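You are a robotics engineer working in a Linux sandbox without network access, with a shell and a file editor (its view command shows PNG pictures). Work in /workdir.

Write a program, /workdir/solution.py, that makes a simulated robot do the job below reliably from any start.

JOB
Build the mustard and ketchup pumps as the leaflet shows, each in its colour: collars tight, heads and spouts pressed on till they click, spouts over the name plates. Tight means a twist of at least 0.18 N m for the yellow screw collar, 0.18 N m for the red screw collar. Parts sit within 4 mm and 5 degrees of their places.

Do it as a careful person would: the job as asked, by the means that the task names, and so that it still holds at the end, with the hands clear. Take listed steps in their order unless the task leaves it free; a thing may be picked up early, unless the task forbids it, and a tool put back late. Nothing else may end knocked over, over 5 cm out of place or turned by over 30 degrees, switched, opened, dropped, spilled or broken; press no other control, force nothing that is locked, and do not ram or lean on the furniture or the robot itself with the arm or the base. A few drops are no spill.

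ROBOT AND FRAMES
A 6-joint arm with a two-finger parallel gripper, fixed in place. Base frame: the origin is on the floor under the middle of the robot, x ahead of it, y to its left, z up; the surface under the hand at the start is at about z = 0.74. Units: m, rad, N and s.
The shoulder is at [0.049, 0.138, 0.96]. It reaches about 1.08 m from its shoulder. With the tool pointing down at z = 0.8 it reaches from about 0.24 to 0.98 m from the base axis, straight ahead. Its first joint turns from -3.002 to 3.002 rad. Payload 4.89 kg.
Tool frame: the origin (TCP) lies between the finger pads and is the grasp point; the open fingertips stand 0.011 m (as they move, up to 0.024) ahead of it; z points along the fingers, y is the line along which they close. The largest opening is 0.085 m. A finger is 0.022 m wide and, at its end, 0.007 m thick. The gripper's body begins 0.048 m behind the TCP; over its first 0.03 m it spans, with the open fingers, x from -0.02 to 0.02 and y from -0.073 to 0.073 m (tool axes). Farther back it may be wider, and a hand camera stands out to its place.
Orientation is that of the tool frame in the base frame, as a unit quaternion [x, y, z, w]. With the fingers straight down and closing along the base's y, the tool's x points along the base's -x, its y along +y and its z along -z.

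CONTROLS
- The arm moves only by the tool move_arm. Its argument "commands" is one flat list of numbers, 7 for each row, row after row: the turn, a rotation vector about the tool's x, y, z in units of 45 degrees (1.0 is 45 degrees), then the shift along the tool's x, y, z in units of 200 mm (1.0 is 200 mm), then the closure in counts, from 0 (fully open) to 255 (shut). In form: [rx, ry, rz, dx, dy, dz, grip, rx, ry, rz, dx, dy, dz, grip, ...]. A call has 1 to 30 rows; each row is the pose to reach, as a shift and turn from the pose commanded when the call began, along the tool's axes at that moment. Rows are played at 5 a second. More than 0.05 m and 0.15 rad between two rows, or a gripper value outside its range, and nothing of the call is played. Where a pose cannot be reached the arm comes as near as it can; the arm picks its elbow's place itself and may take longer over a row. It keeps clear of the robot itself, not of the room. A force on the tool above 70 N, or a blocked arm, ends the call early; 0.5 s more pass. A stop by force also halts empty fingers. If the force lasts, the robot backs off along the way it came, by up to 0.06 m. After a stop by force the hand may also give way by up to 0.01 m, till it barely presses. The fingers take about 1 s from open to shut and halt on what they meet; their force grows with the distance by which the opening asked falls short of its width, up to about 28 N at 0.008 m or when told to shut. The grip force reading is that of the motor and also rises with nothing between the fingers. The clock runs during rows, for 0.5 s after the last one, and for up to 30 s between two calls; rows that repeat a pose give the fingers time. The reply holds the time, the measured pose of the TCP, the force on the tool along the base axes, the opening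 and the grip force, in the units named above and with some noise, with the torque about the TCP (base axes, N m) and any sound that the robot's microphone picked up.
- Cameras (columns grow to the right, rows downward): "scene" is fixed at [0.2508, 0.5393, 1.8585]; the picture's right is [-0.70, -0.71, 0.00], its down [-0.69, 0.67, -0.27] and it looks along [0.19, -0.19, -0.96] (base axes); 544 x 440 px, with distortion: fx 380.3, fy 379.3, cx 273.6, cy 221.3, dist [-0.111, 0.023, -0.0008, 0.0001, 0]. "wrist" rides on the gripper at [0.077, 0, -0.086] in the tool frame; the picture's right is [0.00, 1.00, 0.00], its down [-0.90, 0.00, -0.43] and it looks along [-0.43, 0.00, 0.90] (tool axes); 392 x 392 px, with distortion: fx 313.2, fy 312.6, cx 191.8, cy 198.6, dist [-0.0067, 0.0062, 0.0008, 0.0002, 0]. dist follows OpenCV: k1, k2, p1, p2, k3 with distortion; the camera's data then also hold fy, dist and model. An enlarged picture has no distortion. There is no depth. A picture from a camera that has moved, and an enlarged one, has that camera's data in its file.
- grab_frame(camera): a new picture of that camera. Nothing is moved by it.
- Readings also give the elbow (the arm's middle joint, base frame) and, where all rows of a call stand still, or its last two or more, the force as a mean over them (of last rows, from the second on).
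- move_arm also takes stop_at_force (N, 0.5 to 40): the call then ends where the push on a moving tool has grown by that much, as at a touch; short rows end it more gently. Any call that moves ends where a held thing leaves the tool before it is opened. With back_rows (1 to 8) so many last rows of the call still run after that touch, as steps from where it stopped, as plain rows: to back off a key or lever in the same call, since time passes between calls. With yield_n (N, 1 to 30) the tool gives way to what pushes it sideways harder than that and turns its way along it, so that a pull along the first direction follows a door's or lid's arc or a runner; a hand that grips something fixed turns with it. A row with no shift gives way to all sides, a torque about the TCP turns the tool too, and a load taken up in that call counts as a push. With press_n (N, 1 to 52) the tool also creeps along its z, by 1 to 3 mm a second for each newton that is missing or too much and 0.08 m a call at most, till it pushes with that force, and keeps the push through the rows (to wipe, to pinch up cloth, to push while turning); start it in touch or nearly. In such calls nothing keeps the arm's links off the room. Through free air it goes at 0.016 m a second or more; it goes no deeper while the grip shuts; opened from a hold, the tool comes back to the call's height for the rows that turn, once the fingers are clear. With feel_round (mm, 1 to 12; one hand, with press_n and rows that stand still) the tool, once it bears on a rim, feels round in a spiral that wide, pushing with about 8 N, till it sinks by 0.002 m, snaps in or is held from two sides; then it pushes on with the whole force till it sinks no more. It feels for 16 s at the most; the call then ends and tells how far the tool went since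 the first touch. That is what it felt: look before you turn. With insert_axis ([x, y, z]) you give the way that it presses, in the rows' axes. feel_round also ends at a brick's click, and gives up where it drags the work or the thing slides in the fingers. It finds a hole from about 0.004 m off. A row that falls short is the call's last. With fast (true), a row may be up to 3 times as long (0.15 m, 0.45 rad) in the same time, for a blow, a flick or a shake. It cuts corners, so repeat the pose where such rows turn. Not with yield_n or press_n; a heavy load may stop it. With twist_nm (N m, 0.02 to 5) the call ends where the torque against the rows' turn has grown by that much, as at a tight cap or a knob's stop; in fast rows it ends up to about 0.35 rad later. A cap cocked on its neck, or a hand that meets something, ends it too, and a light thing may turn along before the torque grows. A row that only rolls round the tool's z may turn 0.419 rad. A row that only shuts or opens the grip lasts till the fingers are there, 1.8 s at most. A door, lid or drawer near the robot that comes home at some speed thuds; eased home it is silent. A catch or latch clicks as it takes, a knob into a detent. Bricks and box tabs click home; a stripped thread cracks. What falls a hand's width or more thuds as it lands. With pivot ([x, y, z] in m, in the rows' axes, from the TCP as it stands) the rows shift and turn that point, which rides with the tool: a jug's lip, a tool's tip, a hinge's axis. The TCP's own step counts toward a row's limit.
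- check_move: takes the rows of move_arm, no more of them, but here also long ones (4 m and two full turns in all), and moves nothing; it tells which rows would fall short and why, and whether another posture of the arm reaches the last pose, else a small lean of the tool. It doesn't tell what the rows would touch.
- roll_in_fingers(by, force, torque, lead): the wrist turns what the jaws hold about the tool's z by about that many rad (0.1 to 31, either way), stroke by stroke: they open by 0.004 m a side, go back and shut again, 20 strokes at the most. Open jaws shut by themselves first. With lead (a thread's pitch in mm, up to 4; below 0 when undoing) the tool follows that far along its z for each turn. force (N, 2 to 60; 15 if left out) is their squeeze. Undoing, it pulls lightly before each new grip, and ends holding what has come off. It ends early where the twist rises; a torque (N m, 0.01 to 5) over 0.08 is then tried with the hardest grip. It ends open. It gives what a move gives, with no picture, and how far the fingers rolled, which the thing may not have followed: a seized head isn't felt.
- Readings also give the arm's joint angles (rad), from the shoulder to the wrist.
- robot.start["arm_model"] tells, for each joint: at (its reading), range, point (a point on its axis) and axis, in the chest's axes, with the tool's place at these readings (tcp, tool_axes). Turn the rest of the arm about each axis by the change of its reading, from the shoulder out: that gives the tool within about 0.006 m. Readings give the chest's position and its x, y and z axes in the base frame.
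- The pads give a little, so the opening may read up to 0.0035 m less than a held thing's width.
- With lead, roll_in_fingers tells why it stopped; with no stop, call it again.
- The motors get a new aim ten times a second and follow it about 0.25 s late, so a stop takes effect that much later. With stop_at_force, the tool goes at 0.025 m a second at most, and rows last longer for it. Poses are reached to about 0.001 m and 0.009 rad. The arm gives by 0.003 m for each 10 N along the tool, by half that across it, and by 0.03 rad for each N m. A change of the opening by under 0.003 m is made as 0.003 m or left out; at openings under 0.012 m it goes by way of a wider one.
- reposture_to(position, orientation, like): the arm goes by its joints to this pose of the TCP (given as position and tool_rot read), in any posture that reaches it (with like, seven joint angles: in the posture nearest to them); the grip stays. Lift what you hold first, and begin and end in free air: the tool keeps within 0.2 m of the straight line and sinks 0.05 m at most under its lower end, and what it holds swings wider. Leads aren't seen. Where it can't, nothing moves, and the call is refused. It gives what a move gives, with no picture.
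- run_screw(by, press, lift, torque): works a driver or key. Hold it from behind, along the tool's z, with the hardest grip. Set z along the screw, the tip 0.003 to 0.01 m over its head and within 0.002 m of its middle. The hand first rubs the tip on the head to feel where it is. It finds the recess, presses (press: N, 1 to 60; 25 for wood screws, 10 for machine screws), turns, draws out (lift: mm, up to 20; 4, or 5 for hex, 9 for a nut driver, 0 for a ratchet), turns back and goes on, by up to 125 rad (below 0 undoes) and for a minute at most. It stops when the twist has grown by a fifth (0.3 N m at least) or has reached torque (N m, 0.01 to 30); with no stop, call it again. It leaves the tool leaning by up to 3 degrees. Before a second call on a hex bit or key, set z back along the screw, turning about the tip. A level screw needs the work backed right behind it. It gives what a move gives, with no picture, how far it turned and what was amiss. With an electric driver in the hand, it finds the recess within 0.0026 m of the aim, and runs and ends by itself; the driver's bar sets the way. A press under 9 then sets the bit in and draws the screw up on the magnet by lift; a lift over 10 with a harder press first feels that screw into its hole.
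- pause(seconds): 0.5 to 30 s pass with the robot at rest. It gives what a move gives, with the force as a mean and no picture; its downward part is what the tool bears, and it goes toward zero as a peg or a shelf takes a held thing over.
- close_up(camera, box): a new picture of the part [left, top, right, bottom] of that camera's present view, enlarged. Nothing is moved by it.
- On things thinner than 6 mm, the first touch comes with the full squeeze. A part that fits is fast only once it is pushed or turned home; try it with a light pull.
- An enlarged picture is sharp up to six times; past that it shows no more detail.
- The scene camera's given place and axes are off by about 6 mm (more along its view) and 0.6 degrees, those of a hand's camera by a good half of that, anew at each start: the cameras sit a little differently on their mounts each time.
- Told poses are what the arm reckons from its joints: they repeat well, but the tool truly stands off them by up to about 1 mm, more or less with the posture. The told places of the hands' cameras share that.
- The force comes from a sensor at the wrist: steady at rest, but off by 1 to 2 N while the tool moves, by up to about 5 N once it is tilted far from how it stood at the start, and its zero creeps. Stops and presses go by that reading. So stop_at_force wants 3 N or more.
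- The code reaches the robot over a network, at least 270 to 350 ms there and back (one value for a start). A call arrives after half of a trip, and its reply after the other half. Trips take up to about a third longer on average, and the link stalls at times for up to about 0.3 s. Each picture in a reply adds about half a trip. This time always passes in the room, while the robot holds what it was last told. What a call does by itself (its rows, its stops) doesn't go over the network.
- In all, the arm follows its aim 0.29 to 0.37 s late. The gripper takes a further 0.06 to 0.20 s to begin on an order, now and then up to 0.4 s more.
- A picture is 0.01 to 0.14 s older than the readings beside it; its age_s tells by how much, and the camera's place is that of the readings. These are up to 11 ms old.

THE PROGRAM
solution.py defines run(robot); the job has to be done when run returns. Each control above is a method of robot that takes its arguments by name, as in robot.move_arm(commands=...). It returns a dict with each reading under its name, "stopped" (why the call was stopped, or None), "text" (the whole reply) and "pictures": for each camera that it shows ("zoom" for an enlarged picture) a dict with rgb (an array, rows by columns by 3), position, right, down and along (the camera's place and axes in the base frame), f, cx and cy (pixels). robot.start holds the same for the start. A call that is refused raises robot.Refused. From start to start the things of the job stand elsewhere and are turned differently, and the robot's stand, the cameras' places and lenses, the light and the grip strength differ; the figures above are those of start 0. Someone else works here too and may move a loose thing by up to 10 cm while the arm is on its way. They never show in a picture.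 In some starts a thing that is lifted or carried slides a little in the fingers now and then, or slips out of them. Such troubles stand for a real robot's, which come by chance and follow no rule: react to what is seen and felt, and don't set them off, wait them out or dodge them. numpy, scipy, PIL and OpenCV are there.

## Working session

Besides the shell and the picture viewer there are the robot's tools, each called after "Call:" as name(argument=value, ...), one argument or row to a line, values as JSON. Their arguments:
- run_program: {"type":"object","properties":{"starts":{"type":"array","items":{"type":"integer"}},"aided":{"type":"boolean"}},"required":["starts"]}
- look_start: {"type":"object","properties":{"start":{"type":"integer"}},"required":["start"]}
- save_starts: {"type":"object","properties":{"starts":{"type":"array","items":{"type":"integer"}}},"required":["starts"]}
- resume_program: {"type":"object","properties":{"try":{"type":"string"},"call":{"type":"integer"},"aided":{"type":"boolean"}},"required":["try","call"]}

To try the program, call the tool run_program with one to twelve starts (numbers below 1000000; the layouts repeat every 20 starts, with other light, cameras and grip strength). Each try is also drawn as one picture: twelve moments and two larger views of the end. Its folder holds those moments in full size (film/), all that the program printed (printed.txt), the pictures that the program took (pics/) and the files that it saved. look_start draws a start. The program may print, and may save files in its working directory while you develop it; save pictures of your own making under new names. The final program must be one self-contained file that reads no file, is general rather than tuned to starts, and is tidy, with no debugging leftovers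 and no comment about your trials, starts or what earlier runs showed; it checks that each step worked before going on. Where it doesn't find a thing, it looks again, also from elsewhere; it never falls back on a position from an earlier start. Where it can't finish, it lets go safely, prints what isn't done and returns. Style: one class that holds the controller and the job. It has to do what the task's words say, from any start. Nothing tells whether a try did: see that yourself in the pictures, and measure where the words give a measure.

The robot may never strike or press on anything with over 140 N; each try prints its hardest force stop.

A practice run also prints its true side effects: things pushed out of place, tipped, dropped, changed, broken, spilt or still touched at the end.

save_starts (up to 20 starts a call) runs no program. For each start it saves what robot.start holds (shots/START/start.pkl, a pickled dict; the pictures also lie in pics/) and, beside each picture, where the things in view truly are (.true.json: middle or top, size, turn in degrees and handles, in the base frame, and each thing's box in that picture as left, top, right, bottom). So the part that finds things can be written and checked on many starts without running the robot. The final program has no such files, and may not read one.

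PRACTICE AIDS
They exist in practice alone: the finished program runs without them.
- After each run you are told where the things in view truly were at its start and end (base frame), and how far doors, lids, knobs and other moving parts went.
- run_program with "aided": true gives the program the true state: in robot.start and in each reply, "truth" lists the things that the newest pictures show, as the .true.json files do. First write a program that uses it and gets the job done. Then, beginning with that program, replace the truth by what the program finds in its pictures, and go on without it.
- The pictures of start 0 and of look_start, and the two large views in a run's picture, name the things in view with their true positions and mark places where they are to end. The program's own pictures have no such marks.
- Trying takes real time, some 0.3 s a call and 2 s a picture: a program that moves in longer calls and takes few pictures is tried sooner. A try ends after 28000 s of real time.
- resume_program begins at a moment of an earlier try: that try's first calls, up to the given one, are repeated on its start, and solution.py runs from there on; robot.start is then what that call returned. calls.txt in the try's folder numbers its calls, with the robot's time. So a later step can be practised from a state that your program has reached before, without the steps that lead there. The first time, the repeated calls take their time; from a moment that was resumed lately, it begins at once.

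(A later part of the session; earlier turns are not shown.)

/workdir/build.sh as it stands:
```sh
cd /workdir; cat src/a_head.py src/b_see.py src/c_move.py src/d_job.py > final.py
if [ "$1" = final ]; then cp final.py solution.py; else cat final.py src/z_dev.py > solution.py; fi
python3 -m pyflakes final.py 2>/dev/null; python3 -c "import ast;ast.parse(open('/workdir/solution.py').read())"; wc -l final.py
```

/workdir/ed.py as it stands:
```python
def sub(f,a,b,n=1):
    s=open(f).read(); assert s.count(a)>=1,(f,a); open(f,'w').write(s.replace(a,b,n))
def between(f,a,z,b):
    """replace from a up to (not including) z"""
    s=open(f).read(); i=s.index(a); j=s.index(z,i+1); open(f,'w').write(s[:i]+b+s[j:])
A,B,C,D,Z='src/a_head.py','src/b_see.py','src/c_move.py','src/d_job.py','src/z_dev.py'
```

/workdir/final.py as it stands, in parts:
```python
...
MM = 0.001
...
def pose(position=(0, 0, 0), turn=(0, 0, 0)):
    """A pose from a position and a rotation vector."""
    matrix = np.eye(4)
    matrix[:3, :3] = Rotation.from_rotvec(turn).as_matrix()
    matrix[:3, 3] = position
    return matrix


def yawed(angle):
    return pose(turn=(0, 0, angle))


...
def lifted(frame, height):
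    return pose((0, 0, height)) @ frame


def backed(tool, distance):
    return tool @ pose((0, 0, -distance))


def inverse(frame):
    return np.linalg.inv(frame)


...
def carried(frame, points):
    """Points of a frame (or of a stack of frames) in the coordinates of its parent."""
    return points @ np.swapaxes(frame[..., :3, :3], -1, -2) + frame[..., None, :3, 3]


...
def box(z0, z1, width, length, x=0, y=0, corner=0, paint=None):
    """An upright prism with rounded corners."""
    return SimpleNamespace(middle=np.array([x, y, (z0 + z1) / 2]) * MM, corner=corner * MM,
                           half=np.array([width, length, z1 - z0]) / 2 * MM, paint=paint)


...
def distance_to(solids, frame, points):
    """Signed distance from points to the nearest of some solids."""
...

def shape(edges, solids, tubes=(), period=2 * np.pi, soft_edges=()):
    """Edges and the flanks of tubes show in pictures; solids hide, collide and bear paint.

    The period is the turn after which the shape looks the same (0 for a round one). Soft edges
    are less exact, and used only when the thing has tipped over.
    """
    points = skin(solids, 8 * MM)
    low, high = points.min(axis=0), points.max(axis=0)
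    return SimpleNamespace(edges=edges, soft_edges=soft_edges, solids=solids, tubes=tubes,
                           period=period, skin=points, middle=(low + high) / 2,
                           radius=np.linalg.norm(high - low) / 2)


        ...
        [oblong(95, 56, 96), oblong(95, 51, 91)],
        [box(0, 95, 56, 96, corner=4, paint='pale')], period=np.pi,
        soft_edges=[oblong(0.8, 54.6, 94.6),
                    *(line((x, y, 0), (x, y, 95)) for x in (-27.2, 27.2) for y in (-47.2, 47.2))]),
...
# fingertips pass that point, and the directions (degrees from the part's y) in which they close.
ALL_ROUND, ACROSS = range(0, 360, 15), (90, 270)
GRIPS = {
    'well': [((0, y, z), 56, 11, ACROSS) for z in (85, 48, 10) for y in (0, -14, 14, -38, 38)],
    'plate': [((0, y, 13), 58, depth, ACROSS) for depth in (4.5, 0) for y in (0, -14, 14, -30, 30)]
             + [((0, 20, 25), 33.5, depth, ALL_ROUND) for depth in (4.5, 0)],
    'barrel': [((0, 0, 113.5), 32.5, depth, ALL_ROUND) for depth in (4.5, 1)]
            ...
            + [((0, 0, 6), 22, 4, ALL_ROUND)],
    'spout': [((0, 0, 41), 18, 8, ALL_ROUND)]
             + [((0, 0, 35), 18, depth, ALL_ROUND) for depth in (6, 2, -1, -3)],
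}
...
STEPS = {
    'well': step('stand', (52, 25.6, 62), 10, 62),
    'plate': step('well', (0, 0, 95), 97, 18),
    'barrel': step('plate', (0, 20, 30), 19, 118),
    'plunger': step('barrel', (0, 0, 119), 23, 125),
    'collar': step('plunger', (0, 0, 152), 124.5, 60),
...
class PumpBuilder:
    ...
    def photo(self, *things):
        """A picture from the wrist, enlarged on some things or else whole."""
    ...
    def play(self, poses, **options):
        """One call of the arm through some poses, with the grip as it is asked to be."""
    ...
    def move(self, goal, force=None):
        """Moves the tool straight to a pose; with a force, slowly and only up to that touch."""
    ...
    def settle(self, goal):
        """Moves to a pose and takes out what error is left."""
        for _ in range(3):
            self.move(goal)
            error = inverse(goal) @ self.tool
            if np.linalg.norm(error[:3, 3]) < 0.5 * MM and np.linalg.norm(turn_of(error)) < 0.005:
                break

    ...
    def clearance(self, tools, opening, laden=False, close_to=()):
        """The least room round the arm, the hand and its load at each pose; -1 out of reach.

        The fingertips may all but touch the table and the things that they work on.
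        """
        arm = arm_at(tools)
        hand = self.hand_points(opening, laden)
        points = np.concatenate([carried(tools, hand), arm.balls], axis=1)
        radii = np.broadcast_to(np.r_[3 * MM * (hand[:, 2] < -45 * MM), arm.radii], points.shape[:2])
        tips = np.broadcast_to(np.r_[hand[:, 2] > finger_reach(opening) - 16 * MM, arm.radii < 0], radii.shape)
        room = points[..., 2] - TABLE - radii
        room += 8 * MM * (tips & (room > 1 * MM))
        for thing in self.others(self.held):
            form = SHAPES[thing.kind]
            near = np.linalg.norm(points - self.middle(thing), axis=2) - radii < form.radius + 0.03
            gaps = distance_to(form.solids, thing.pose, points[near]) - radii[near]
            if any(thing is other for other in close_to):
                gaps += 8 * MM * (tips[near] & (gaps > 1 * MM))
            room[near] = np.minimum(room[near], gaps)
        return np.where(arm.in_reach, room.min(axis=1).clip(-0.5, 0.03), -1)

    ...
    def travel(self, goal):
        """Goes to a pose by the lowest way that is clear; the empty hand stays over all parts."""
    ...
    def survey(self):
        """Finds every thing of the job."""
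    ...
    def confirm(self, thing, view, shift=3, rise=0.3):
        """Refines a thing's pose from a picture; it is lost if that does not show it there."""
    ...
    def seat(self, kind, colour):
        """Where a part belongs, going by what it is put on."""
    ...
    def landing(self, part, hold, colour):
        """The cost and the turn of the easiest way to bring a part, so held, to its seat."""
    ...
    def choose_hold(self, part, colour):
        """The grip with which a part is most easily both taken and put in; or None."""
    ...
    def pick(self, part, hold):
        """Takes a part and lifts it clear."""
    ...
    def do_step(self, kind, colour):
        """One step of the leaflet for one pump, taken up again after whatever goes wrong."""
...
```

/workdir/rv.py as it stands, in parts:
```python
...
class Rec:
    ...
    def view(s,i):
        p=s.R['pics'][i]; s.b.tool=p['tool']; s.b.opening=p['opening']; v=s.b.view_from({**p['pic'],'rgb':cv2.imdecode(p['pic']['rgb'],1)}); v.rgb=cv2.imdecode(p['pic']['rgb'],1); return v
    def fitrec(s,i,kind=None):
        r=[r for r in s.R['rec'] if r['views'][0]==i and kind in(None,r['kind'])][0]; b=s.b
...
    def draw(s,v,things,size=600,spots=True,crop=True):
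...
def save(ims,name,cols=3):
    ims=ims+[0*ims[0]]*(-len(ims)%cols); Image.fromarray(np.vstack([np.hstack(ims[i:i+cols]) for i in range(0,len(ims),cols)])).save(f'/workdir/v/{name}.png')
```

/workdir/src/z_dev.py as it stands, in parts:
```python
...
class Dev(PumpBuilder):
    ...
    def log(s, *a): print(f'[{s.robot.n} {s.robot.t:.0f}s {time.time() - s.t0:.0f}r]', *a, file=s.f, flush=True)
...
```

View /workdir/runs/024_start28/film.png

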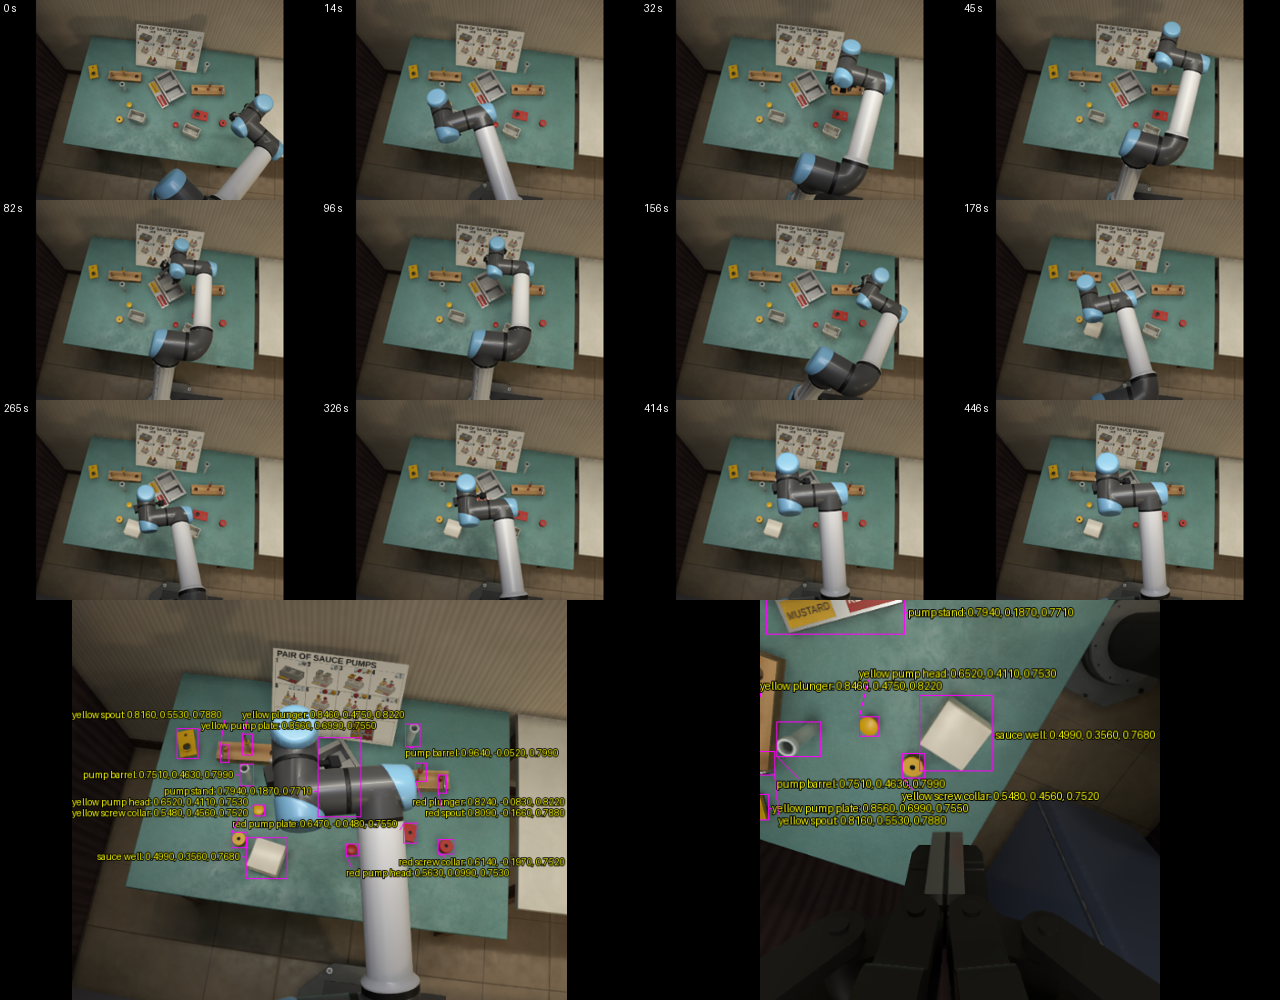

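```bash
cd /workdir && for s in 20 21 33; do echo == $s; sed -n '/STEP spout yellow/,$p' runs/024_start$s/log.txt | cut -c1-200 | head -42 | sed 's/stopped: stopped in //'; done
```

```text
== 20
[376 863s 1197r] STEP spout yellow
[376 863s 1200r]  hold cost 0.88 centre [ 0.  0. 41.] tilt 6 roll 0.75 at [0.733, 0.603, 0.806]
[382 876s 1209r]   fit spout v73 m=0.55 paint=0.77  d [-0.28 -0.42  0.02] [-0.32  0.1  -2.55]  
[385 881s 1213r]   fit spout v74 m=0.69 paint=0.45  d [0.21 0.16 0.02] [-0.08  0.14  0.12]  
[390 890s 1222r]   fit spout v75 m=0.41 paint=0.39 hand d [-0.17  0.18  0.03] [ 0.06 -0.06  0.25]  
[390 890s 1223r]   fit spout v75 m=0.47 paint=0.72 hand d [-0.53 -0.75 -0.75] [-0.16  2.41  1.38]  
[390 890s 1223r]   fit spout v75 m=0.40 paint=0.16 hand d [14.91  2.43  8.68] [0.47 3.29 2.14]  
[390 890s 1224r]   fit plate v75 m=0.84 paint=0.53  d [-0.04 -0.37  0.02] [ 0. -0.  0.]  
[394 898s 1232r]    reply move_arm row 5: the force on the tool changed by as much a heard: None F [-0.1, -0.3, 0.7] p [0.5932, 0.3239, 0.911] w 0.0181 
[396 900s 1236r]  insert False [0 0] dz 34.4 w 18.1
[399 903s 1240r]   fit spout v76 m=0.52 paint=0.81 hand d [ 0.01  0.17 -0.04] [0.05 0.05 0.4 ]  
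[399 903s 1241r]   fit plate v76 m=0.77 paint=0.55  d [0.12 0.03 0.  ] [-0.   -0.   -0.09]  
[403 909s 1248r]    reply move_arm row 4: the force on the tool changed by as much a heard: None F [0.3, 0.2, 0.5] p [0.5932, 0.324, 0.911] w 0.0181 
[405 912s 1253r]  insert False [0 0] dz 33.9 w 18.1
[408 915s 1258r]   fit spout v77 m=0.56 paint=0.74 hand d [ 0.23 -0.05  0.02] [0.01 0.09 0.2 ]  
[408 915s 1258r]   fit plate v77 m=0.76 paint=0.56  d [-0.13  0.17  0.01] [-0.   -0.    0.06]  
[412 922s 1266r]    reply move_arm row 4: the force on the tool changed by as much a heard: None F [0.5, -0.8, 0.7] p [0.5941, 0.3242, 0.9112] w 0.0181 
[414 924s 1271r]  insert False [1.2 0. ] dz 34.1 w 18.1
[417 927s 1276r]   fit spout v78 m=0.61 paint=0.70 hand d [ 0.11  0.13 -0.08] [0.06 0.19 0.27]  
[417 927s 1276r]   fit plate v78 m=0.77 paint=0.60  d [ 0.11 -0.07  0.01] [ 0.   -0.   -0.06]  
[421 933s 1284r]    reply move_arm row 4: the force on the tool changed by as much a heard: None F [-0.2, 0.5, 0.5] p [0.5926, 0.3247, 0.9109] w 0.0181 
[423 936s 1290r]  insert False [0.  1.2] dz 33.9 w 18.1
[426 938s 1294r]   fit spout v79 m=0.58 paint=0.68 hand d [ 0.06 -0.18 -0.13] [-0.03  0.07  0.08]  
[426 938s 1294r]   fit plate v79 m=0.77 paint=0.56  d [-0.06 -0.12  0.02] [ 0.   -0.    0.03]  
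[430 945s 1302r]    reply move_arm row 4: the force on the tool changed by as much a heard: None F [0.6, 0.1, 0.7] p [0.592, 0.324, 0.9111] w 0.0181 
[432 948s 1308r]  insert False [-1.2  0. ] dz 34.0 w 18.1
[435 950s 1313r]   fit spout v80 m=0.63 paint=0.69 hand d [-0.06 -0.11 -0.15] [0.02 0.08 0.11]  
[435 950s 1313r]   fit plate v80 m=0.76 paint=0.58  d [ 0.15  0.09 -0.01] [ 0.   -0.    0.03]  
[439 957s 1321r]    reply move_arm row 4: the force on the tool changed by as much a heard: None F [0.6, 0.4, 0.3] p [0.593, 0.3231, 0.911] w 0.0181 
[441 959s 1326r]  insert False [-0.  -1.2] dz 33.5 w 18.1
[444 962s 1331r]   fit spout v81 m=0.65 paint=0.78 hand d [-0.02  0.21 -0.13] [0.1  0.29 0.14]  
[444 962s 1331r]   fit plate v81 m=0.76 paint=0.54  d [ 0.15 -0.11  0.01] [ 0.    0.   -0.05]  
[447 968s 1338r]    reply move_arm row 4: the force on the tool changed by as much a heard: None F [0.4, -0.2, 0.2] p [0.5958, 0.3241, 0.9111] w 0.0181 
[449 970s 1343r]  insert False [2.2 0. ] dz 33.5 w 18.1
[452 973s 1346r]   fit spout v82 m=0.67 paint=0.75 hand d [ 0.22 -0.31  0.11] [-0.04  0.02 -0.1 ]  
[452 973s 1347r]   fit plate v82 m=0.80 paint=0.58  d [-0.03  0.02 -0.01] [ 0.   -0.   -0.14]  
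[456 980s 1356r]    reply move_arm row 8: the force on the tool changed by as much a heard: None F [-0.8, -0.4, 2.2] p [0.5937, 0.3258, 0.8886] w 0.0181 
[457 982s 1360r]    reply move_arm row 4: the force on the tool changed by as much a heard: snap F [-0.5, -0.4, -1.0] p [0.5936, 0.3258, 0.8864] w 0.0181 
[458 983s 1363r]  insert True [0.  2.2] dz -0.3 w 18.1
[462 988s 1371r]   fit spout v83 m=0.67 paint=0.76  d [ 0.01 -0.22  1.54] [ 0.38  0.29 -0.8 ]  
[462 988s 1371r] STEP spout red
[462 988s 1376r]  hold cost 0.92 centre [ 0.  0. 41.] tilt 6 roll -0.04 at [0.674, -0.003, 0.807]
== 21
[420 966s 1312r] STEP spout yellow
[420 966s 1314r]  hold cost 0.95 centre [ 0.  0. 41.] tilt 6 roll 1.13 at [0.758, 0.568, 0.807]
[426 978s 1324r]   fit spout v82 m=0.72 paint=0.79  d [-0.53  0.47  0.01] [-0.42  0.29 -0.19]  
[429 983s 1328r]   fit spout v83 m=0.78 paint=0.54  d [0.2  0.05 0.01] [0.06 0.09 0.11]  
[436 997s 1343r]   fit spout v84 m=0.45 paint=0.62 hand d [-0.24 -0.26 -0.25] [-0.14 -0.02 -0.43]  
[436 997s 1344r]   fit spout v84 m=0.55 paint=0.70 hand d [ 0.07  0.3  -0.1 ] [ 0.15  2.36 -1.18]  
[436 997s 1344r]   fit plate v84 m=0.71 paint=0.75  d [-0.12  1.88  0.07] [-0.03 -0.   -0.55]  
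[438 1002s 1349r]    reply move_arm row 5: the force on the tool changed by as much a heard: None F [0.8, -0.1, 1.1] p [0.5577, 0.2117, 0.9116] w 0.018 
[440 1004s 1353r]  insert False [0 0] dz 34.1 w 18.0
[443 1007s 1356r]   fit spout v85 m=0.64 paint=0.88 hand d [-0.18 -0.18 -0.08] [ 0.   -0.09 -0.3 ]  
[443 1007s 1357r]   fit plate v85 m=0.74 paint=0.70  d [ 0.06 -0.03  0.06] [-0.01  0.    0.06]  
[445 1012s 1362r]    reply move_arm row 4: the force on the tool changed by as much a heard: None F [0.8, 0.1, 1.1] p [0.5575, 0.2115, 0.9118] w 0.018 
[447 1014s 1368r]  insert False [0 0] dz 33.7 w 18.0
[450 1017s 1373r]   fit spout v86 m=0.71 paint=0.90 hand d [-0.   -0.07  0.03] [ 0.02 -0.1  -0.2 ]  
[450 1017s 1373r]   fit plate v86 m=0.75 paint=0.69  d [0.   0.23 0.06] [-0.01  0.    0.01]  
[453 1023s 1380r]    reply move_arm row 4: the force on the tool changed by as much a heard: None F [0.5, 0.3, 0.9] p [0.5587, 0.212, 0.9116] w 0.018 
[455 1025s 1386r]  insert False [1.2 0. ] dz 34.2 w 18.0
[458 1028s 1390r]   fit spout v87 m=0.71 paint=0.86 hand d [0.07 0.04 0.04] [ 0.02 -0.12 -0.17]  
[458 1028s 1390r]   fit plate v87 m=0.76 paint=0.69  d [-0.1  -0.29  0.05] [-0.    0.    0.04]  
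[462 1034s 1398r]    reply move_arm row 4: the force on the tool changed by as much a heard: None F [0.2, -0.2, 1.6] p [0.558, 0.2129, 0.912] w 0.018 
[464 1037s 1403r]  insert False [0.  1.2] dz 33.9 w 18.0
[467 1040s 1407r]   fit spout v88 m=0.70 paint=0.89 hand d [-0.24  0.03 -0.08] [ 0.06 -0.31 -0.05]  
[467 1040s 1408r]   fit plate v88 m=0.75 paint=0.65  d [-0.06  0.19  0.05] [-0.01 -0.   -0.11]  
[469 1045s 1416r]    reply move_arm row 8: the force on the tool changed by as much a heard: None F [0.2, 0.1, 0.9] p [0.5569, 0.2119, 0.889] w 0.018 
[470 1047s 1422r]    reply move_arm row 4: the force on the tool changed by as much a heard: snap F [0.6, 0.5, 0.8] p [0.5567, 0.2116, 0.8878] w 0.018 
[471 1048s 1425r]  insert True [-1.2  0. ] dz 0.2 w 18.0
[475 1053s 1431r]   fit spout v89 m=0.74 paint=0.91  d [-0.18  0.15  0.06] [-0.24  0.11  0.41]  
[475 1053s 1431r] STEP spout red
[475 1053s 1437r]  hold cost 0.88 centre [ 0.  0. 41.] tilt 6 roll -0.62 at [0.697, -0.096, 0.806]
[481 1068s 1453r]   fit spout v90 m=0.60 paint=0.45  d [-0.07  0.93  0.  ] [ 0.07  0.03 -0.36]  
[484 1073s 1459r]   fit spout v91 m=0.71 paint=0.47  d [0.13 0.22 0.02] [0.04 0.16 0.13]  
[489 1082s 1475r]   fit spout v92 m=0.63 paint=0.78 hand d [-0.3   0.13 -0.68] [-0.02  0.25  0.06]  
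[489 1082s 1476r]   fit plate v92 m=0.84 paint=0.59  d [0.23 0.39 0.05] [-0.01 -0.    1.03]  
[493 1089s 1488r]    reply move_arm row 5: the force on the tool changed by as much a heard: None F [0.8, 0.0, 0.8] p [0.6615, 0.2111, 0.9111] w 0.018 
[495 1091s 1495r]  insert False [0 0] dz 33.5 w 18.0
[498 1094s 1501r]   fit spout v93 m=0.73 paint=0.76 hand d [ 0.12 -0.29 -0.15] [-0.06  0.04 -0.06]  
[498 1094s 1501r]   fit plate v93 m=0.85 paint=0.54  d [0.41 0.04 0.04] [-0.01 -0.   -0.01]  
[502 1102s 1516r]    reply move_arm row 8: the force on the tool changed by as much a heard: None F [0.8, -0.1, 1.2] p [0.6617, 0.2111, 0.8883] w 0.018 
[503 1104s 1522r]    reply move_arm row 4: the force on the tool changed by as much a heard: snap F [0.4, 0.4, 1.4] p [0.6616, 0.2111, 0.887] w 0.018 
[504 1105s 1526r]  insert True [0 0] dz -0.2 w 18.0
[508 1109s 1533r]   fit spout v94 m=0.72 paint=0.73  d [-0.39  0.04  0.15] [0.08 0.02 0.27]  
[509 1112s 1535r] END
== 33
[393 935s 1288r] STEP spout yellow
[393 935s 1289r]  hold cost 0.93 centre [ 0.  0. 41.] tilt 10 roll 0.35 at [0.81, 0.582, 0.806]
[399 947s 1299r]   fit spout v79 m=0.72 paint=0.55  d [-0.32 -0.76  0.01] [-0.48 -0.15  0.03]  
[402 952s 1304r]   fit spout v80 m=0.76 paint=0.45  d [0.2  0.29 0.01] [0.   0.04 0.21]  
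[408 962s 1317r]   fit spout v81 m=0.45 paint=0.72 hand d [0.06 1.35 0.16] [ 0.16 -0.15  0.25]  
[408 962s 1317r]   fit spout v81 m=0.57 paint=0.84 hand d [-1.33  1.27  1.68] [ 0.19 -1.89  1.04]  
[408 962s 1317r]   fit plate v81 m=0.86 paint=0.72  d [-0.6  -0.57  0.06] [-0.   -0.    0.54]  
[410 968s 1326r]    reply move_arm row 8: the force on the tool changed by as much a heard: None F [0.1, 0.7, 1.3] p [0.6173, 0.2845, 0.8884] w 0.0181 
[411 970s 1330r]    reply move_arm stopped:  heard: snap F [-5.0, -0.1, 22.2] p [0.6183, 0.2843, 0.8829] w 0.0181 
[412 971s 1333r]  insert True [0 0] dz -6.3 w 18.1
[416 975s 1339r]   fit spout v82 m=0.70 paint=0.92  d [ 0.1  -0.26  2.48] [ 0.49  0.31 -1.23]  
[416 975s 1339r] STEP spout red
[416 975s 1343r]  hold cost 0.93 centre [ 0.  0. 41.] tilt 6 roll -0.16 at [0.78, -0.038, 0.806]
[423 992s 1354r]   fit spout v83 m=0.61 paint=0.66  d [-0.23  0.16 -0.  ] [ 0.03 -0.04 -0.01]  
[426 997s 1357r]   fit spout v84 m=0.74 paint=0.64  d [-0.25 -0.25  0.  ] [-0.05 -0.06 -0.29]  
[434 1012s 1375r]   fit spout v85 m=0.61 paint=0.70 hand d [-0.41  0.83 -0.69] [0.2  0.33 0.23]  
[434 1012s 1375r]   fit plate v85 m=0.78 paint=0.62  d [-2.42 -1.53  0.07] [ 0.03 -0.01  0.41]  
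[438 1020s 1385r]    reply move_arm row 8: the force on the tool changed by as much a heard: None F [-0.2, 0.9, 2.1] p [0.5139, 0.2859, 0.8888] w 0.0181 
[439 1022s 1390r]    reply move_arm stopped:  heard: snap F [-5.2, -0.6, 23.6] p [0.5142, 0.2867, 0.8808] w 0.0181 
[440 1023s 1393r]  insert True [0 0] dz -6.4 w 18.1
[444 1028s 1399r]   fit spout v86 m=0.75 paint=0.73  d [ 0.12 -0.38  3.09] [0.72 0.42 0.07]  
[445 1030s 1400r] END
```

```bash
cd /workdir && cat rv.py; ls runs/024_start20 runs/024_start20/pics | head -30
```

```text
# replay helper: load a run's record and draw fits
import pickle,sys
exec(open('/workdir/final.py').read())
from PIL import Image
np.set_printoptions(precision=2,suppress=True,linewidth=200)
class Rec:
    def __init__(s,run):
        s.R=pickle.load(open(f'/workdir/runs/{run}/rec.pkl','rb')); s.b=PumpBuilder(SimpleNamespace(start=pickle.load(open('/workdir/shots/0/start.pkl','rb'))))
    def view(s,i):
        p=s.R['pics'][i]; s.b.tool=p['tool']; s.b.opening=p['opening']; v=s.b.view_from({**p['pic'],'rgb':cv2.imdecode(p['pic']['rgb'],1)}); v.rgb=cv2.imdecode(p['pic']['rgb'],1); return v
    def fitrec(s,i,kind=None):
        r=[r for r in s.R['rec'] if r['views'][0]==i and kind in(None,r['kind'])][0]; b=s.b
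        b.mount_error=r['mount']; b.white=r.get('white',b.white); b.table=r.get('table',b.table); b.things=[thing_at(k,c,T) for k,c,T in r['things']]
        t=thing_at(r['kind'],r['colour'],r['after']); b.things.append(t); return r,t
    def draw(s,v,things,size=600,spots=True,crop=True):
        b=s.b; P=np.vstack([b.project(v,carried(t.pose,SHAPES[t.kind].skin)) for t in things]).clip(0,v.rgb.shape[0]-1); c=(P.min(0)+P.max(0))/2; h=(P.max(0)-P.min(0)).max()*.6+5
        if not crop: h=v.rgb.shape[0]/2; c=np.array([h,h])
        k=size/2/h; M=np.array([[k,0,size/2-k*c[0]],[0,k,size/2-k*c[1]]]); im=cv2.warpAffine(v.rgb,M,(size,size),flags=cv2.INTER_CUBIC)
        def dots(p,col):
            for q in b.project(v,p)@M[:,:2].T+M[:,2]: cv2.circle(im,(int(q[0]),int(q[1])),1,col,-1)
        for t in things:
            p,_=b.contour(t,b.camera_of(v)[:3,3]); dots(p[b.visible(t,v,p)],(255,0,255))
            if spots:
                for ch,p in b.spots(t).items():
                    p=p[b.visible(t,v,p)]
                    if len(p): ok=b.sample(v,v.paint,p)[:,ch]>.5; dots(p[ok],(0,255,0)); dots(p[~ok],(0,0,255))
        return im
def save(ims,name,cols=3):
    ims=ims+[0*ims[0]]*(-len(ims)%cols); Image.fromarray(np.vstack([np.hstack(ims[i:i+cols]) for i in range(0,len(ims),cols)])).save(f'/workdir/v/{name}.png')
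runs/024_start20:
calls.txt
film
film.png
log.txt
pics
printed.txt
rec.pkl
solution.py

runs/024_start20/pics:
000_scene.json
000_scene.png
000_wrist.json
000_wrist.png
005_wrist.json
005_wrist.png
009_wrist.json
009_wrist.png
012_wrist.json
012_wrist.png
018_wrist.json
018_wrist.png
022_wrist.json
022_wrist.png
026_wrist.json
026_wrist.png
030_wrist.json
030_wrist.png
034_wrist.json
```

```bash
cd /workdir && cat > t17.py <<'E'
from rv import *
ims=[]
for run,i in (('024_start20',75),('024_start20',82),('024_start20',86),('024_start21',84),('024_start21',92),('024_start33',81)):
    R=Rec(run); v=R.view(i); rs=[r for r in R.R['rec'] if r['views'][0]==i]
    r,p=R.fitrec(i,'plate'); sp=[t for t in R.b.things if t.kind=='spout']; t=min(sp,key=lambda t:np.linalg.norm(t.pose[:3,3]-v.tool[:3,3]))
    ims.append(R.draw(v,[t,p],520,spots=False))
save(ims,'a')
E
python3 t17.py
```

```text
(no output)
```

View /workdir/v/a.png

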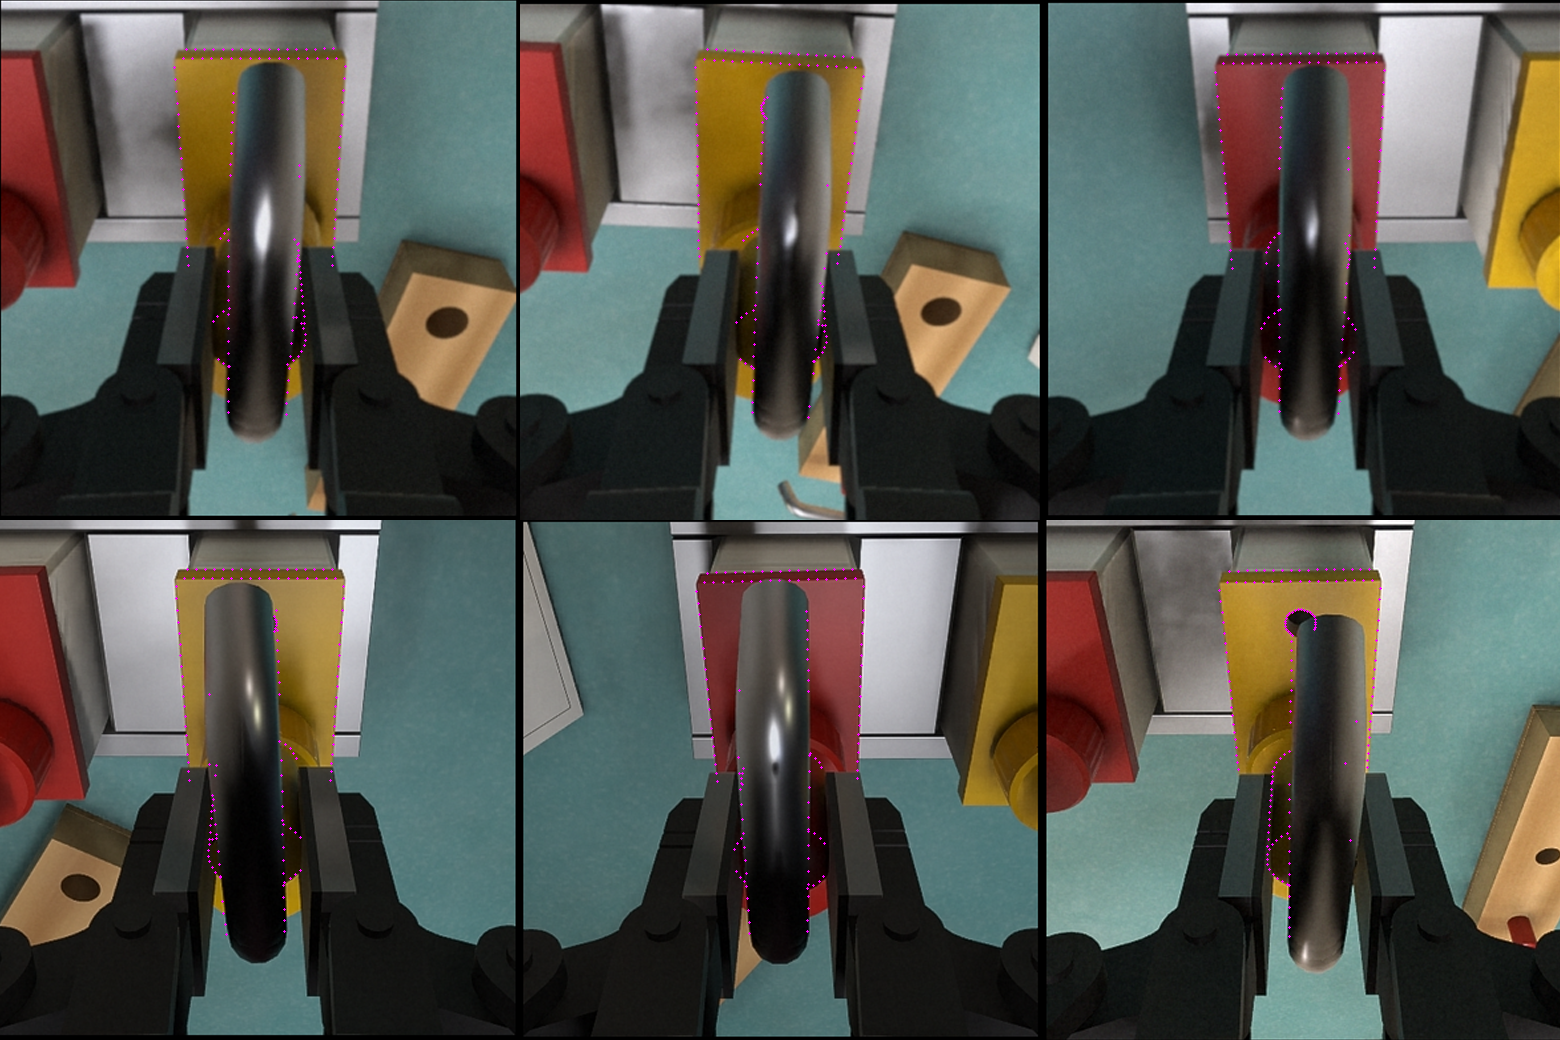

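```bash
cd /workdir && tail -5 runs/024_start20/calls.txt | cut -c1-300; cat > t18.py <<'E'
from rv import *
import re
for run in ('024_start20','024_start21','024_start33'):
    R=Rec(run); L=open(f'runs/{run}/log.txt').read()
    for blk in L.split('STEP spout')[1:]:
        vs=sorted({int(x) for x in re.findall(r'fit spout v(\d+) [^\n]*hand',blk)})
        P=[np.array(eval(x)) for x in re.findall(r'reply move_arm[^\n]* p (\[[^\]]*\])',blk)]
        last=vs[-1]+1
        T=[R.R['pics'][i+1]['tool'].copy() for i in vs]
        for t,p in zip(T,P): t[:3,3]=p
        Tf=T[-1].copy(); Tf[:3,3]=P[-1]
        r=[r for r in R.R['rec'] if r['views'][0]==vs[-1] and r['kind']=='plate'][0]
        hole=carried(r['after'],np.array([[0,-.032,.018]]))[0]; hole[2]=.831
        tip=carried(inverse(Tf),hole[None])
        print(run,blk[:7].strip(),'tip in tool (seated)',tip[0]*1000)
        r0=[r for r in R.R['rec'] if r['views'][0]==vs[0] and r['kind']=='spout'][0]
        print('   pre-grasp', (inverse(R.R['pics'][vs[0]]['tool'])@r0['before'])[:3,3]*1000)
        for i,t in zip(vs,T):
            rs=[r for r in R.R['rec'] if r['views'][0]==i and r['kind']=='spout']; r=max(rs,key=lambda r:r['match'])
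            print('   v',i,'est',(inverse(R.R['pics'][i]['tool'])@r['after'])[:3,3]*1000,'miss',(carried(t,tip)[0]-hole)[:2]*1000, 'z',t[2,3])
E
python3 t18.py
```

```text
546 1111.5 s move_arm
547 1112.8 s move_arm
548 1114.2 s pause
549 1114.5 s close_up
550 1116.5 s move_arm
024_start20 yellow tip in tool (seated) [ 3.61 -0.63 55.45]
   pre-grasp [ 3.57  0.   56.94]
   v 75 est [ 4.75 -0.53 56.01] miss [-0.5  -1.33] z 0.911
   v 76 est [ 4.79 -0.36 55.97] miss [-0.2  -0.92] z 0.911
   v 77 est [ 5.09 -0.4  55.98] miss [ 0.33 -1.28] z 0.9112
   v 78 est [ 5.33 -0.29 55.88] miss [-1.09 -0.86] z 0.9109
   v 79 est [ 5.45 -0.45 55.74] miss [-1.54 -1.4 ] z 0.9111
   v 80 est [ 5.45 -0.56 55.58] miss [-0.53 -2.46] z 0.911
   v 81 est [ 5.63 -0.41 55.42] miss [ 2.37 -1.86] z 0.9111
   v 82 est [ 5.87 -0.7  55.53] miss [ 0.1 -0. ] z 0.8886
024_start20 red
[4 tip in tool (seated) [ 1.4  -0.37 56.96]
   pre-grasp [ 3.57 -0.   56.94]
   v 86 est [ 4.81  0.07 54.76] miss [-0.38 -4.76] z 0.9115
   v 87 est [ 5.15 -0.12 54.72] miss [-1.24 -4.02] z 0.9118
   v 88 est [ 4.95 -0.13 54.48] miss [ 0.84 -3.47] z 0.9118
   v 89 est [ 5.41 -0.3  54.76] miss [ 0.01 -3.03] z 0.9116
   v 90 est [ 5.74 -0.28 54.81] miss [-0.93 -5.01] z 0.9117
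   v 91 est [ 5.78 -0.07 54.53] miss [-0.41 -5.53] z 0.9116
   v 92 est [ 5.87 -0.13 54.42] miss [ 2.12 -4.74] z 0.9118
   v 93 est [ 4.4   0.03 54.33] miss [0. 0.] z 0.8879
024_start21 yellow tip in tool (seated) [ 4.39 -1.09 56.67]
   pre-grasp [ 3.57  0.   56.94]
   v 84 est [ 5.31  0.1  56.66] miss [1.11 1.  ] z 0.9116
   v 85 est [ 5.08 -0.11 56.59] miss [0.74 0.31] z 0.9118
   v 86 est [ 5.   -0.2  56.63] miss [2.09 0.8 ] z 0.9116
   v 87 est [ 4.99 -0.19 56.69] miss [1.31 1.62] z 0.912
   v 88 est [ 4.54 -0.2  56.63] miss [0.2 0.3] z 0.889
024_start21 red
[4 tip in tool (seated) [ 3.75  0.11 55.89]
   pre-grasp [ 3.57  0.   56.94]
   v 92 est [ 3.46  0.15 56.25] miss [-0.26 -0.  ] z 0.9111
   v 93 est [ 3.61 -0.11 56.1 ] miss [ 0.1 -0. ] z 0.8883
024_start33 yellow tip in tool (seated) [ 3.67  0.86 51.9 ]
   pre-grasp [ 7.12  0.   56.48]
   v 81 est [ 4.46  1.26 58.37] miss [-1.   0.2] z 0.8884
024_start33 red
[4 tip in tool (seated) [ 2.28  0.45 49.8 ]
   pre-grasp [ 3.57  0.   56.94]
   v 85 est [ 3.4   0.69 56.24] miss [-0.3 -0.8] z 0.8888
```

```bash
cd /workdir
python3 - <<'E'
from ed import *
sub(A,"""    'spout': [((0, 0, 41), 18, 8, ALL_ROUND)]
""","""    'spout': [((0, 0, 41), 18, depth, NOSE_FROM_CAMERA) for depth in (8, 6, 4)]
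             + [((0, 0, 41), 18, 8, ALL_ROUND)]
""")
sub(A,"ALL_ROUND, ACROSS = range(0, 360, 15), (90, 270)","ALL_ROUND, ACROSS, ALONG, NOSE_FROM_CAMERA = range(0, 360, 15), (90, 270), (0, 180), range(240, 301, 15)")
sub(A,"""for y in (0, -14, 14, -38, 38)],
""","""for y in (0, -14, 14, -38, 38)]
            + [((0, y, z), 2.5, 9, ALONG) for z in (84, 89) for y in (-46.75, 46.75)],
""")
sub(A,"period=2 * np.pi, soft_edges=()):","period=2 * np.pi, soft_edges=(), hollows=()):")
sub(A,"""    are less exact, and used only when the thing has tipped over.
""","""    are less exact, and used only when the thing has tipped over. A finger may enter a hollow.
""")
sub(A,"""                           period=period, skin=points, middle=(low + high) / 2,
""","""                           hollows=hollows, period=period, skin=points, middle=(low + high) / 2,
""")
sub(A,"""corner=4, paint='pale')], period=np.pi,
""","""corner=4, paint='pale')], period=np.pi, hollows=[box(3, 140, 51, 91)],
""")
sub(C,"""            gaps = distance_to(form.solids, thing.pose, points[near]) - radii[near]
""","""            gaps = np.maximum(distance_to(form.solids, thing.pose, points[near]),
                              -distance_to(form.hollows, thing.pose, points[near])) - radii[near]
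""")
E
sh build.sh
cat > ex9.py <<'E'
class Ex(Dev):
    def run(s):
        s.survey(); s.do_step('well','yellow'); s.do_step('plate','yellow')
        part=[t for t in s.things if t.kind=='spout' and t.colour=='yellow'][0]
        for t in s.things:
            if t.kind=='plunger': pass
        hold=s.choose_hold(part,'yellow'); s.pick(part,hold); plan=STEPS['spout']; parent=s.pumps['yellow']['plate']
        cost,yaw=s.landing(part,s.hold,'yellow')
        over=lambda h,o=(0,0): pose((*o,h))@s.seat('spout','yellow')@yawed(yaw)@s.hold.tool
        s.travel(backed(over(plan.stroke),.06)); v=s.photo(part,parent); s.photo(part); s.confirm(parent,v,shift=1.5)
        s.log('MARK before trials')
        s.settle(over(plan.stroke)); s.photo(part)
        for o in ((0,0),(.6,0),(-.6,0),(0,.6),(0,-.6),(1.2,0),(-1.2,0),(0,1.2),(0,-1.2),(0,0)):
            o=np.array(o)*MM; s.settle(over(plan.stroke-5*MM,o)); s.move(over(14*MM,o),force=8); s.move(s.tool)
            s.log('NOTE try',o*1000,f'dz {(part.pose[2,3]-plan.seat)*1000:.1f}'); s.move(over(plan.stroke,o)); s.photo(part)
        for o in ((1.5,0),(0,-1.5),(-2.5,0),(0,2.5),(2.5,2.5)):
            o=np.array(o)*MM; s.settle(over(plan.stroke-5*MM,o)); s.move(over(14*MM,o),force=5)
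            r=s.play(s.tool[None],press_n=8,feel_round=5,insert_axis=(-s.tool[2,:3]).tolist())
            s.log('NOTE feel',o*1000,f'dz {(part.pose[2,3]-plan.seat)*1000:.1f}',(part.pose-s.seat('spout','yellow'))[:2,3]*1000,r['text'].replace('\n',' | ')); s.aim=s.tool
            s.move(lifted(s.tool,plan.seat+plan.stroke-part.pose[2,3])); s.photo(part)
def run(robot):
    d = Ex(robot)
    try: d.run()
    except Exception: d.log(traceback.format_exc()); print(traceback.format_exc()[-600:])
    finally: d.log('END'); pickle.dump(dict(pics=d.pics, rec=d.rec), open('rec.pkl', 'wb'))
E
cat final.py src/z_dev.py ex9.py > solution.py
```

```text
1315 final.py
```

Call:
run_program(
  starts=[2,3],
  aided=true,
)

```text
start 2: the program ran to its end; ended at 411 s after 235 calls; force stops 0; side effects: sp spout0 is still touched; picture: runs/025_start2/film.png
truly, at the start (base frame, m): pump stand middle [0.657, 0.209, 0.771], turned 91.0 degrees; sauce well middle [0.397, 0.224, 0.787], turned -168.0 degrees; yellow pump plate middle [0.443, 0.617, 0.755], turned -100.0 degrees; pump barrel middle [0.6, 0.663, 0.799], turned 77.0 degrees; yellow plunger middle [0.665, 0.445, 0.822], turned -85.0 degrees; sauce well middle [0.309, 0.044, 0.787], turned 105.0 degrees; red pump plate middle [0.548, -0.023, 0.755], turned -46.0 degrees; pump barrel middle [0.598, -0.142, 0.799], turned 74.0 degrees; red plunger middle [0.705, -0.06, 0.822], turned -67.0 degrees; yellow screw collar middle [0.83, 0.491, 0.752], turned 126.0 degrees; yellow pump head middle [0.494, 0.431, 0.753], turned -94.0 degrees; yellow spout middle [0.634, 0.523, 0.788], turned -85.0 degrees; red screw collar middle [0.576, -0.22, 0.752], turned -178.0 degrees; red pump head middle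 [0.499, 0.147, 0.753], turned 26.0 degrees; red spout middle [0.713, -0.144, 0.788], turned -67.0 degrees; drying block middle [0.665, 0.445, 0.757], turned -85.0 degrees
truly, at the end (base frame, m): pump stand middle [0.657, 0.209, 0.771], turned 91.0 degrees; sauce well middle [0.632, 0.157, 0.797], turned 90.0 degrees; yellow pump plate middle [0.633, 0.156, 0.852], turned 90.0 degrees; pump barrel middle [0.6, 0.663, 0.799], turned 77.0 degrees; yellow plunger middle [0.665, 0.445, 0.822], turned -85.0 degrees; red pump plate middle [0.548, -0.023, 0.755], turned -46.0 degrees; pump barrel middle [0.598, -0.142, 0.799], turned 74.0 degrees; red plunger middle [0.705, -0.06, 0.822], turned -67.0 degrees; yellow screw collar middle [0.83, 0.491, 0.752], turned 126.0 degrees; yellow pump head middle [0.494, 0.431, 0.753], turned -94.0 degrees; yellow spout middle [0.689, 0.156, 0.869], turned 91.0 degrees; red screw collar middle [0.576, -0.22, 0.752], turned -178.0 degrees; red pump head middle [0.499, 0.147, 0.753], turned 26.0 degrees; red spout middle [0.713, -0.144, 0.788], turned -67.0 degrees; pump leaflet middle [0.899, 0.122, 0.873], turned -91.0 degrees; drying block middle [0.705, -0.06, 0.757], turned -67.0 degrees
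Traceback (most recent call last):
  File "solution.py", line 1413, in run
    try: d.run()
         ~~~~~^^
  File "solution.py", line 1408, in run
    r=s.play(s.tool[None],press_n=8,feel_round=5,insert_axis=(-s.tool[2,:3]).tolist())
  File "solution.py", line 776, in play
    self.lose(reply['stopped'])
    ~~~~~~~~~^^^^^^^^^^^^^^^^^^
  File "solution.py", line 784, in lose
    raise RuntimeError(f'the {part.kind} was lost: {why}')
RuntimeError: the spout was lost: stopped in row 1: it sank and bears again, or is held from two sides; the commanded pose is now the measured one

start 3: the program ran to its end; ended at 405 s after 229 calls; force stops 0; side effects: sp spout0 is still touched; picture: runs/025_start3/film.png
truly, at the start (base frame, m): pump stand middle [0.699, 0.201, 0.771], turned -151.0 degrees; sauce well middle [0.551, 0.388, 0.787], turned -110.0 degrees; yellow pump plate middle [0.62, 0.485, 0.755], turned -101.0 degrees; pump barrel middle [0.825, 0.574, 0.799], turned -155.0 degrees; yellow plunger middle [0.736, 0.491, 0.822], turned -85.0 degrees; sauce well middle [0.493, 0.045, 0.787], turned 34.0 degrees; red pump plate middle [0.688, -0.051, 0.755], turned 0.0 degrees; pump barrel middle [0.55, -0.236, 0.799], turned 145.0 degrees; red plunger middle [0.779, -0.111, 0.822], turned -87.0 degrees; yellow screw collar middle [0.661, 0.662, 0.752], turned 150.0 degrees; yellow pump head middle [0.496, 0.165, 0.753], turned 162.0 degrees; yellow spout middle [0.705, 0.569, 0.788], turned -85.0 degrees; red screw collar middle [0.539, -0.116, 0.752], turned -2.0 degrees; red pump head middle [0.403, 0.019, 0.753], turned 9.0 degrees; red spout middle [0.759, -0.192, 0.788], turned -87.0 degrees
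truly, at the end (base frame, m): pump stand middle [0.699, 0.201, 0.771], turned -151.0 degrees; sauce well middle [0.757, 0.203, 0.797], turned -151.0 degrees; yellow pump plate middle [0.757, 0.203, 0.852], turned -150.0 degrees; pump barrel middle [0.825, 0.574, 0.799], turned -155.0 degrees; yellow plunger middle [0.736, 0.491, 0.822], turned -85.0 degrees; sauce well middle [0.493, 0.045, 0.787], turned 34.0 degrees; red pump plate middle [0.688, -0.051, 0.755], turned 0.0 degrees; pump barrel middle [0.55, -0.236, 0.799], turned 145.0 degrees; yellow screw collar middle [0.661, 0.662, 0.752], turned 150.0 degrees; yellow pump head middle [0.496, 0.165, 0.753], turned 162.0 degrees; yellow spout middle [0.73, 0.252, 0.87], turned -152.0 degrees; red screw collar middle [0.539, -0.116, 0.752], turned -2.0 degrees; red spout middle [0.759, -0.192, 0.788], turned -87.0 degrees; pump leaflet middle [0.941, 0.179, 0.873], turned -90.0 degrees; drying block middle [0.736, 0.491, 0.757], turned -85.0 degrees; drying block middle [0.779, -0.111, 0.757], turned -87.0 degrees
Traceback (most recent call last):
  File "solution.py", line 1413, in run
    try: d.run()
         ~~~~~^^
  File "solution.py", line 1408, in run
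    r=s.play(s.tool[None],press_n=8,feel_round=5,insert_axis=(-s.tool[2,:3]).tolist())
  File "solution.py", line 776, in play
    self.lose(reply['stopped'])
    ~~~~~~~~~^^^^^^^^^^^^^^^^^^
  File "solution.py", line 784, in lose
    raise RuntimeError(f'the {part.kind} was lost: {why}')
RuntimeError: the spout was lost: stopped in row 1: it sank and bears again, or is held from two sides; the commanded pose is now the measured one
```

```bash
cd /workdir && for s in 2 3; do grep -A40 "fit spout" runs/025_start$s/log.txt | grep -E "NOTE|MARK|fit|hold|sank" | cut -c1-170; done; cat > t17.py <<'E'
from rv import *
import re
ims=[]
for run in ('025_start2','025_start3'):
    R=Rec(run); L=open(f'runs/{run}/log.txt').read(); i=int(re.findall(r'fit plate v(\d+)',L)[-1])
    r,p=R.fitrec(i,'plate'); T0=R.R['pics'][i]['tool']; sp=[t for t in R.b.things if t.kind=='spout']; t=min(sp,key=lambda t:np.linalg.norm(t.pose[:3,3]-T0[:3,3])); H=inverse(T0)@t.pose
    for k in (0,1,2):
        v=R.view(i+k); t.pose=v.tool@H; ims.append(R.draw(v,[t,p] if k==0 else [t],520,spots=False))
save(ims,'a')
E
python3 t17.py
```

```text
[127 261s 370r]   fit spout v30 m=0.73 paint=0.93  d [ 0.12  0.85 -0.  ] [-0.12 -0.19  0.58] truth_err [-0.01 -0.57 -1.08] yaw -0.3 tilt 0.8/2 
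[130 266s 376r]   fit spout v31 m=0.72 paint=0.93  d [-0.3   0.07  0.01] [ 0.05 -0.23  0.4 ] truth_err [-0.45 -0.7  -1.17] yaw 0.1 tilt 1.1/2 
[140 283s 408r]   fit plate v32 m=0.63 paint=0.91  d [-1.18 -0.23 -0.  ] [-0.01  0.07 -0.11] truth_err [-0.24 -1.14 -0.49] yaw -0.3 tilt 1.3/0 
[140 283s 408r] MARK before trials
[150 295s 429r] NOTE try [0. 0.] dz 13.7
[158 304s 442r] NOTE try [0.6 0. ] dz 14.1
[166 313s 456r] NOTE try [-0.6  0. ] dz 13.7
[174 321s 471r] NOTE try [0.  0.6] dz 14.5
[180 328s 482r] NOTE try [ 0.  -0.6] dz 14.3
[188 337s 495r] NOTE try [1.2 0. ] dz 14.3
[195 344s 509r] NOTE try [-1.2  0. ] dz 14.0
[203 353s 524r] NOTE try [0.  1.2] dz 13.9
[211 362s 540r] NOTE try [ 0.  -1.2] dz 14.3
[219 371s 553r] NOTE try [0. 0.] dz 13.9
[227 397s 618r] NOTE feel [1.5 0. ] dz -0.3 [2.39 0.58] t: 396.7 | position: [0.6635, 0.1573, 0.8877] | tool_rot: [0.25, 0.967, -0.008, 0.046] | contact_force: [-0.8, 1.4
[235 410s 647r]    reply move_arm stopped: stopped in row 1: it sank and bears again, or is held from t heard: None F [-0.7, -0.4, 1.7] p [0.6637, 0.1566, 0.8879] w 0.017
RuntimeError: the spout was lost: stopped in row 1: it sank and bears again, or is held from two sides; the commanded pose is now the measured one
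[121 251s 358r]   fit spout v30 m=0.70 paint=0.93  d [-0.63 -0.38 -0.01] [-0.07 -0.09  0.48] truth_err [-1.12  1.11 -1.04] yaw 0.1 tilt 1.1/2 
[124 256s 364r]   fit spout v31 m=0.71 paint=0.93  d [-0.18 -0.01 -0.  ] [ 0.01 -0.21  0.57] truth_err [-1.41  0.86 -1.13] yaw 0.7 tilt 1.3/2 
[133 270s 389r]   fit plate v32 m=0.47 paint=0.84  d [0.05 0.08 0.08] [ 0.02 -0.   -0.08] truth_err [ 0.48  1.42 -1.57] yaw -0.4 tilt 0.5/0 
[133 270s 389r] MARK before trials
[143 283s 407r] NOTE try [0. 0.] dz 14.1
[151 292s 424r] NOTE try [0.6 0. ] dz 13.4
[159 302s 437r] NOTE try [-0.6  0. ] dz 13.9
[167 311s 453r] NOTE try [0.  0.6] dz 14.2
[175 320s 470r] NOTE try [ 0.  -0.6] dz 14.1
[183 330s 484r] NOTE try [1.2 0. ] dz 13.3
[191 339s 500r] NOTE try [-1.2  0. ] dz 22.7
[199 348s 516r] NOTE try [0.  1.2] dz 14.2
[207 357s 534r] NOTE try [ 0.  -1.2] dz 14.3
[215 367s 549r] NOTE try [0. 0.] dz 14.0
[223 393s 614r] NOTE feel [1.5 0. ] dz 0.1 [ 2.46 -0.04] t: 392.9 | position: [0.7435, 0.2307, 0.8881] | tool_rot: [-0.698, 0.714, 0.032, 0.034] | contact_force: [-2.6, 0
[229 405s 640r]    reply move_arm stopped: stopped in row 1: it sank and bears again, or is held from t heard: None F [-1.1, -0.4, 1.3] p [0.7417, 0.2307, 0.8884] w 0.018
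RuntimeError: the spout was lost: stopped in row 1: it sank and bears again, or is held from two sides; the commanded pose is now the measured one
```

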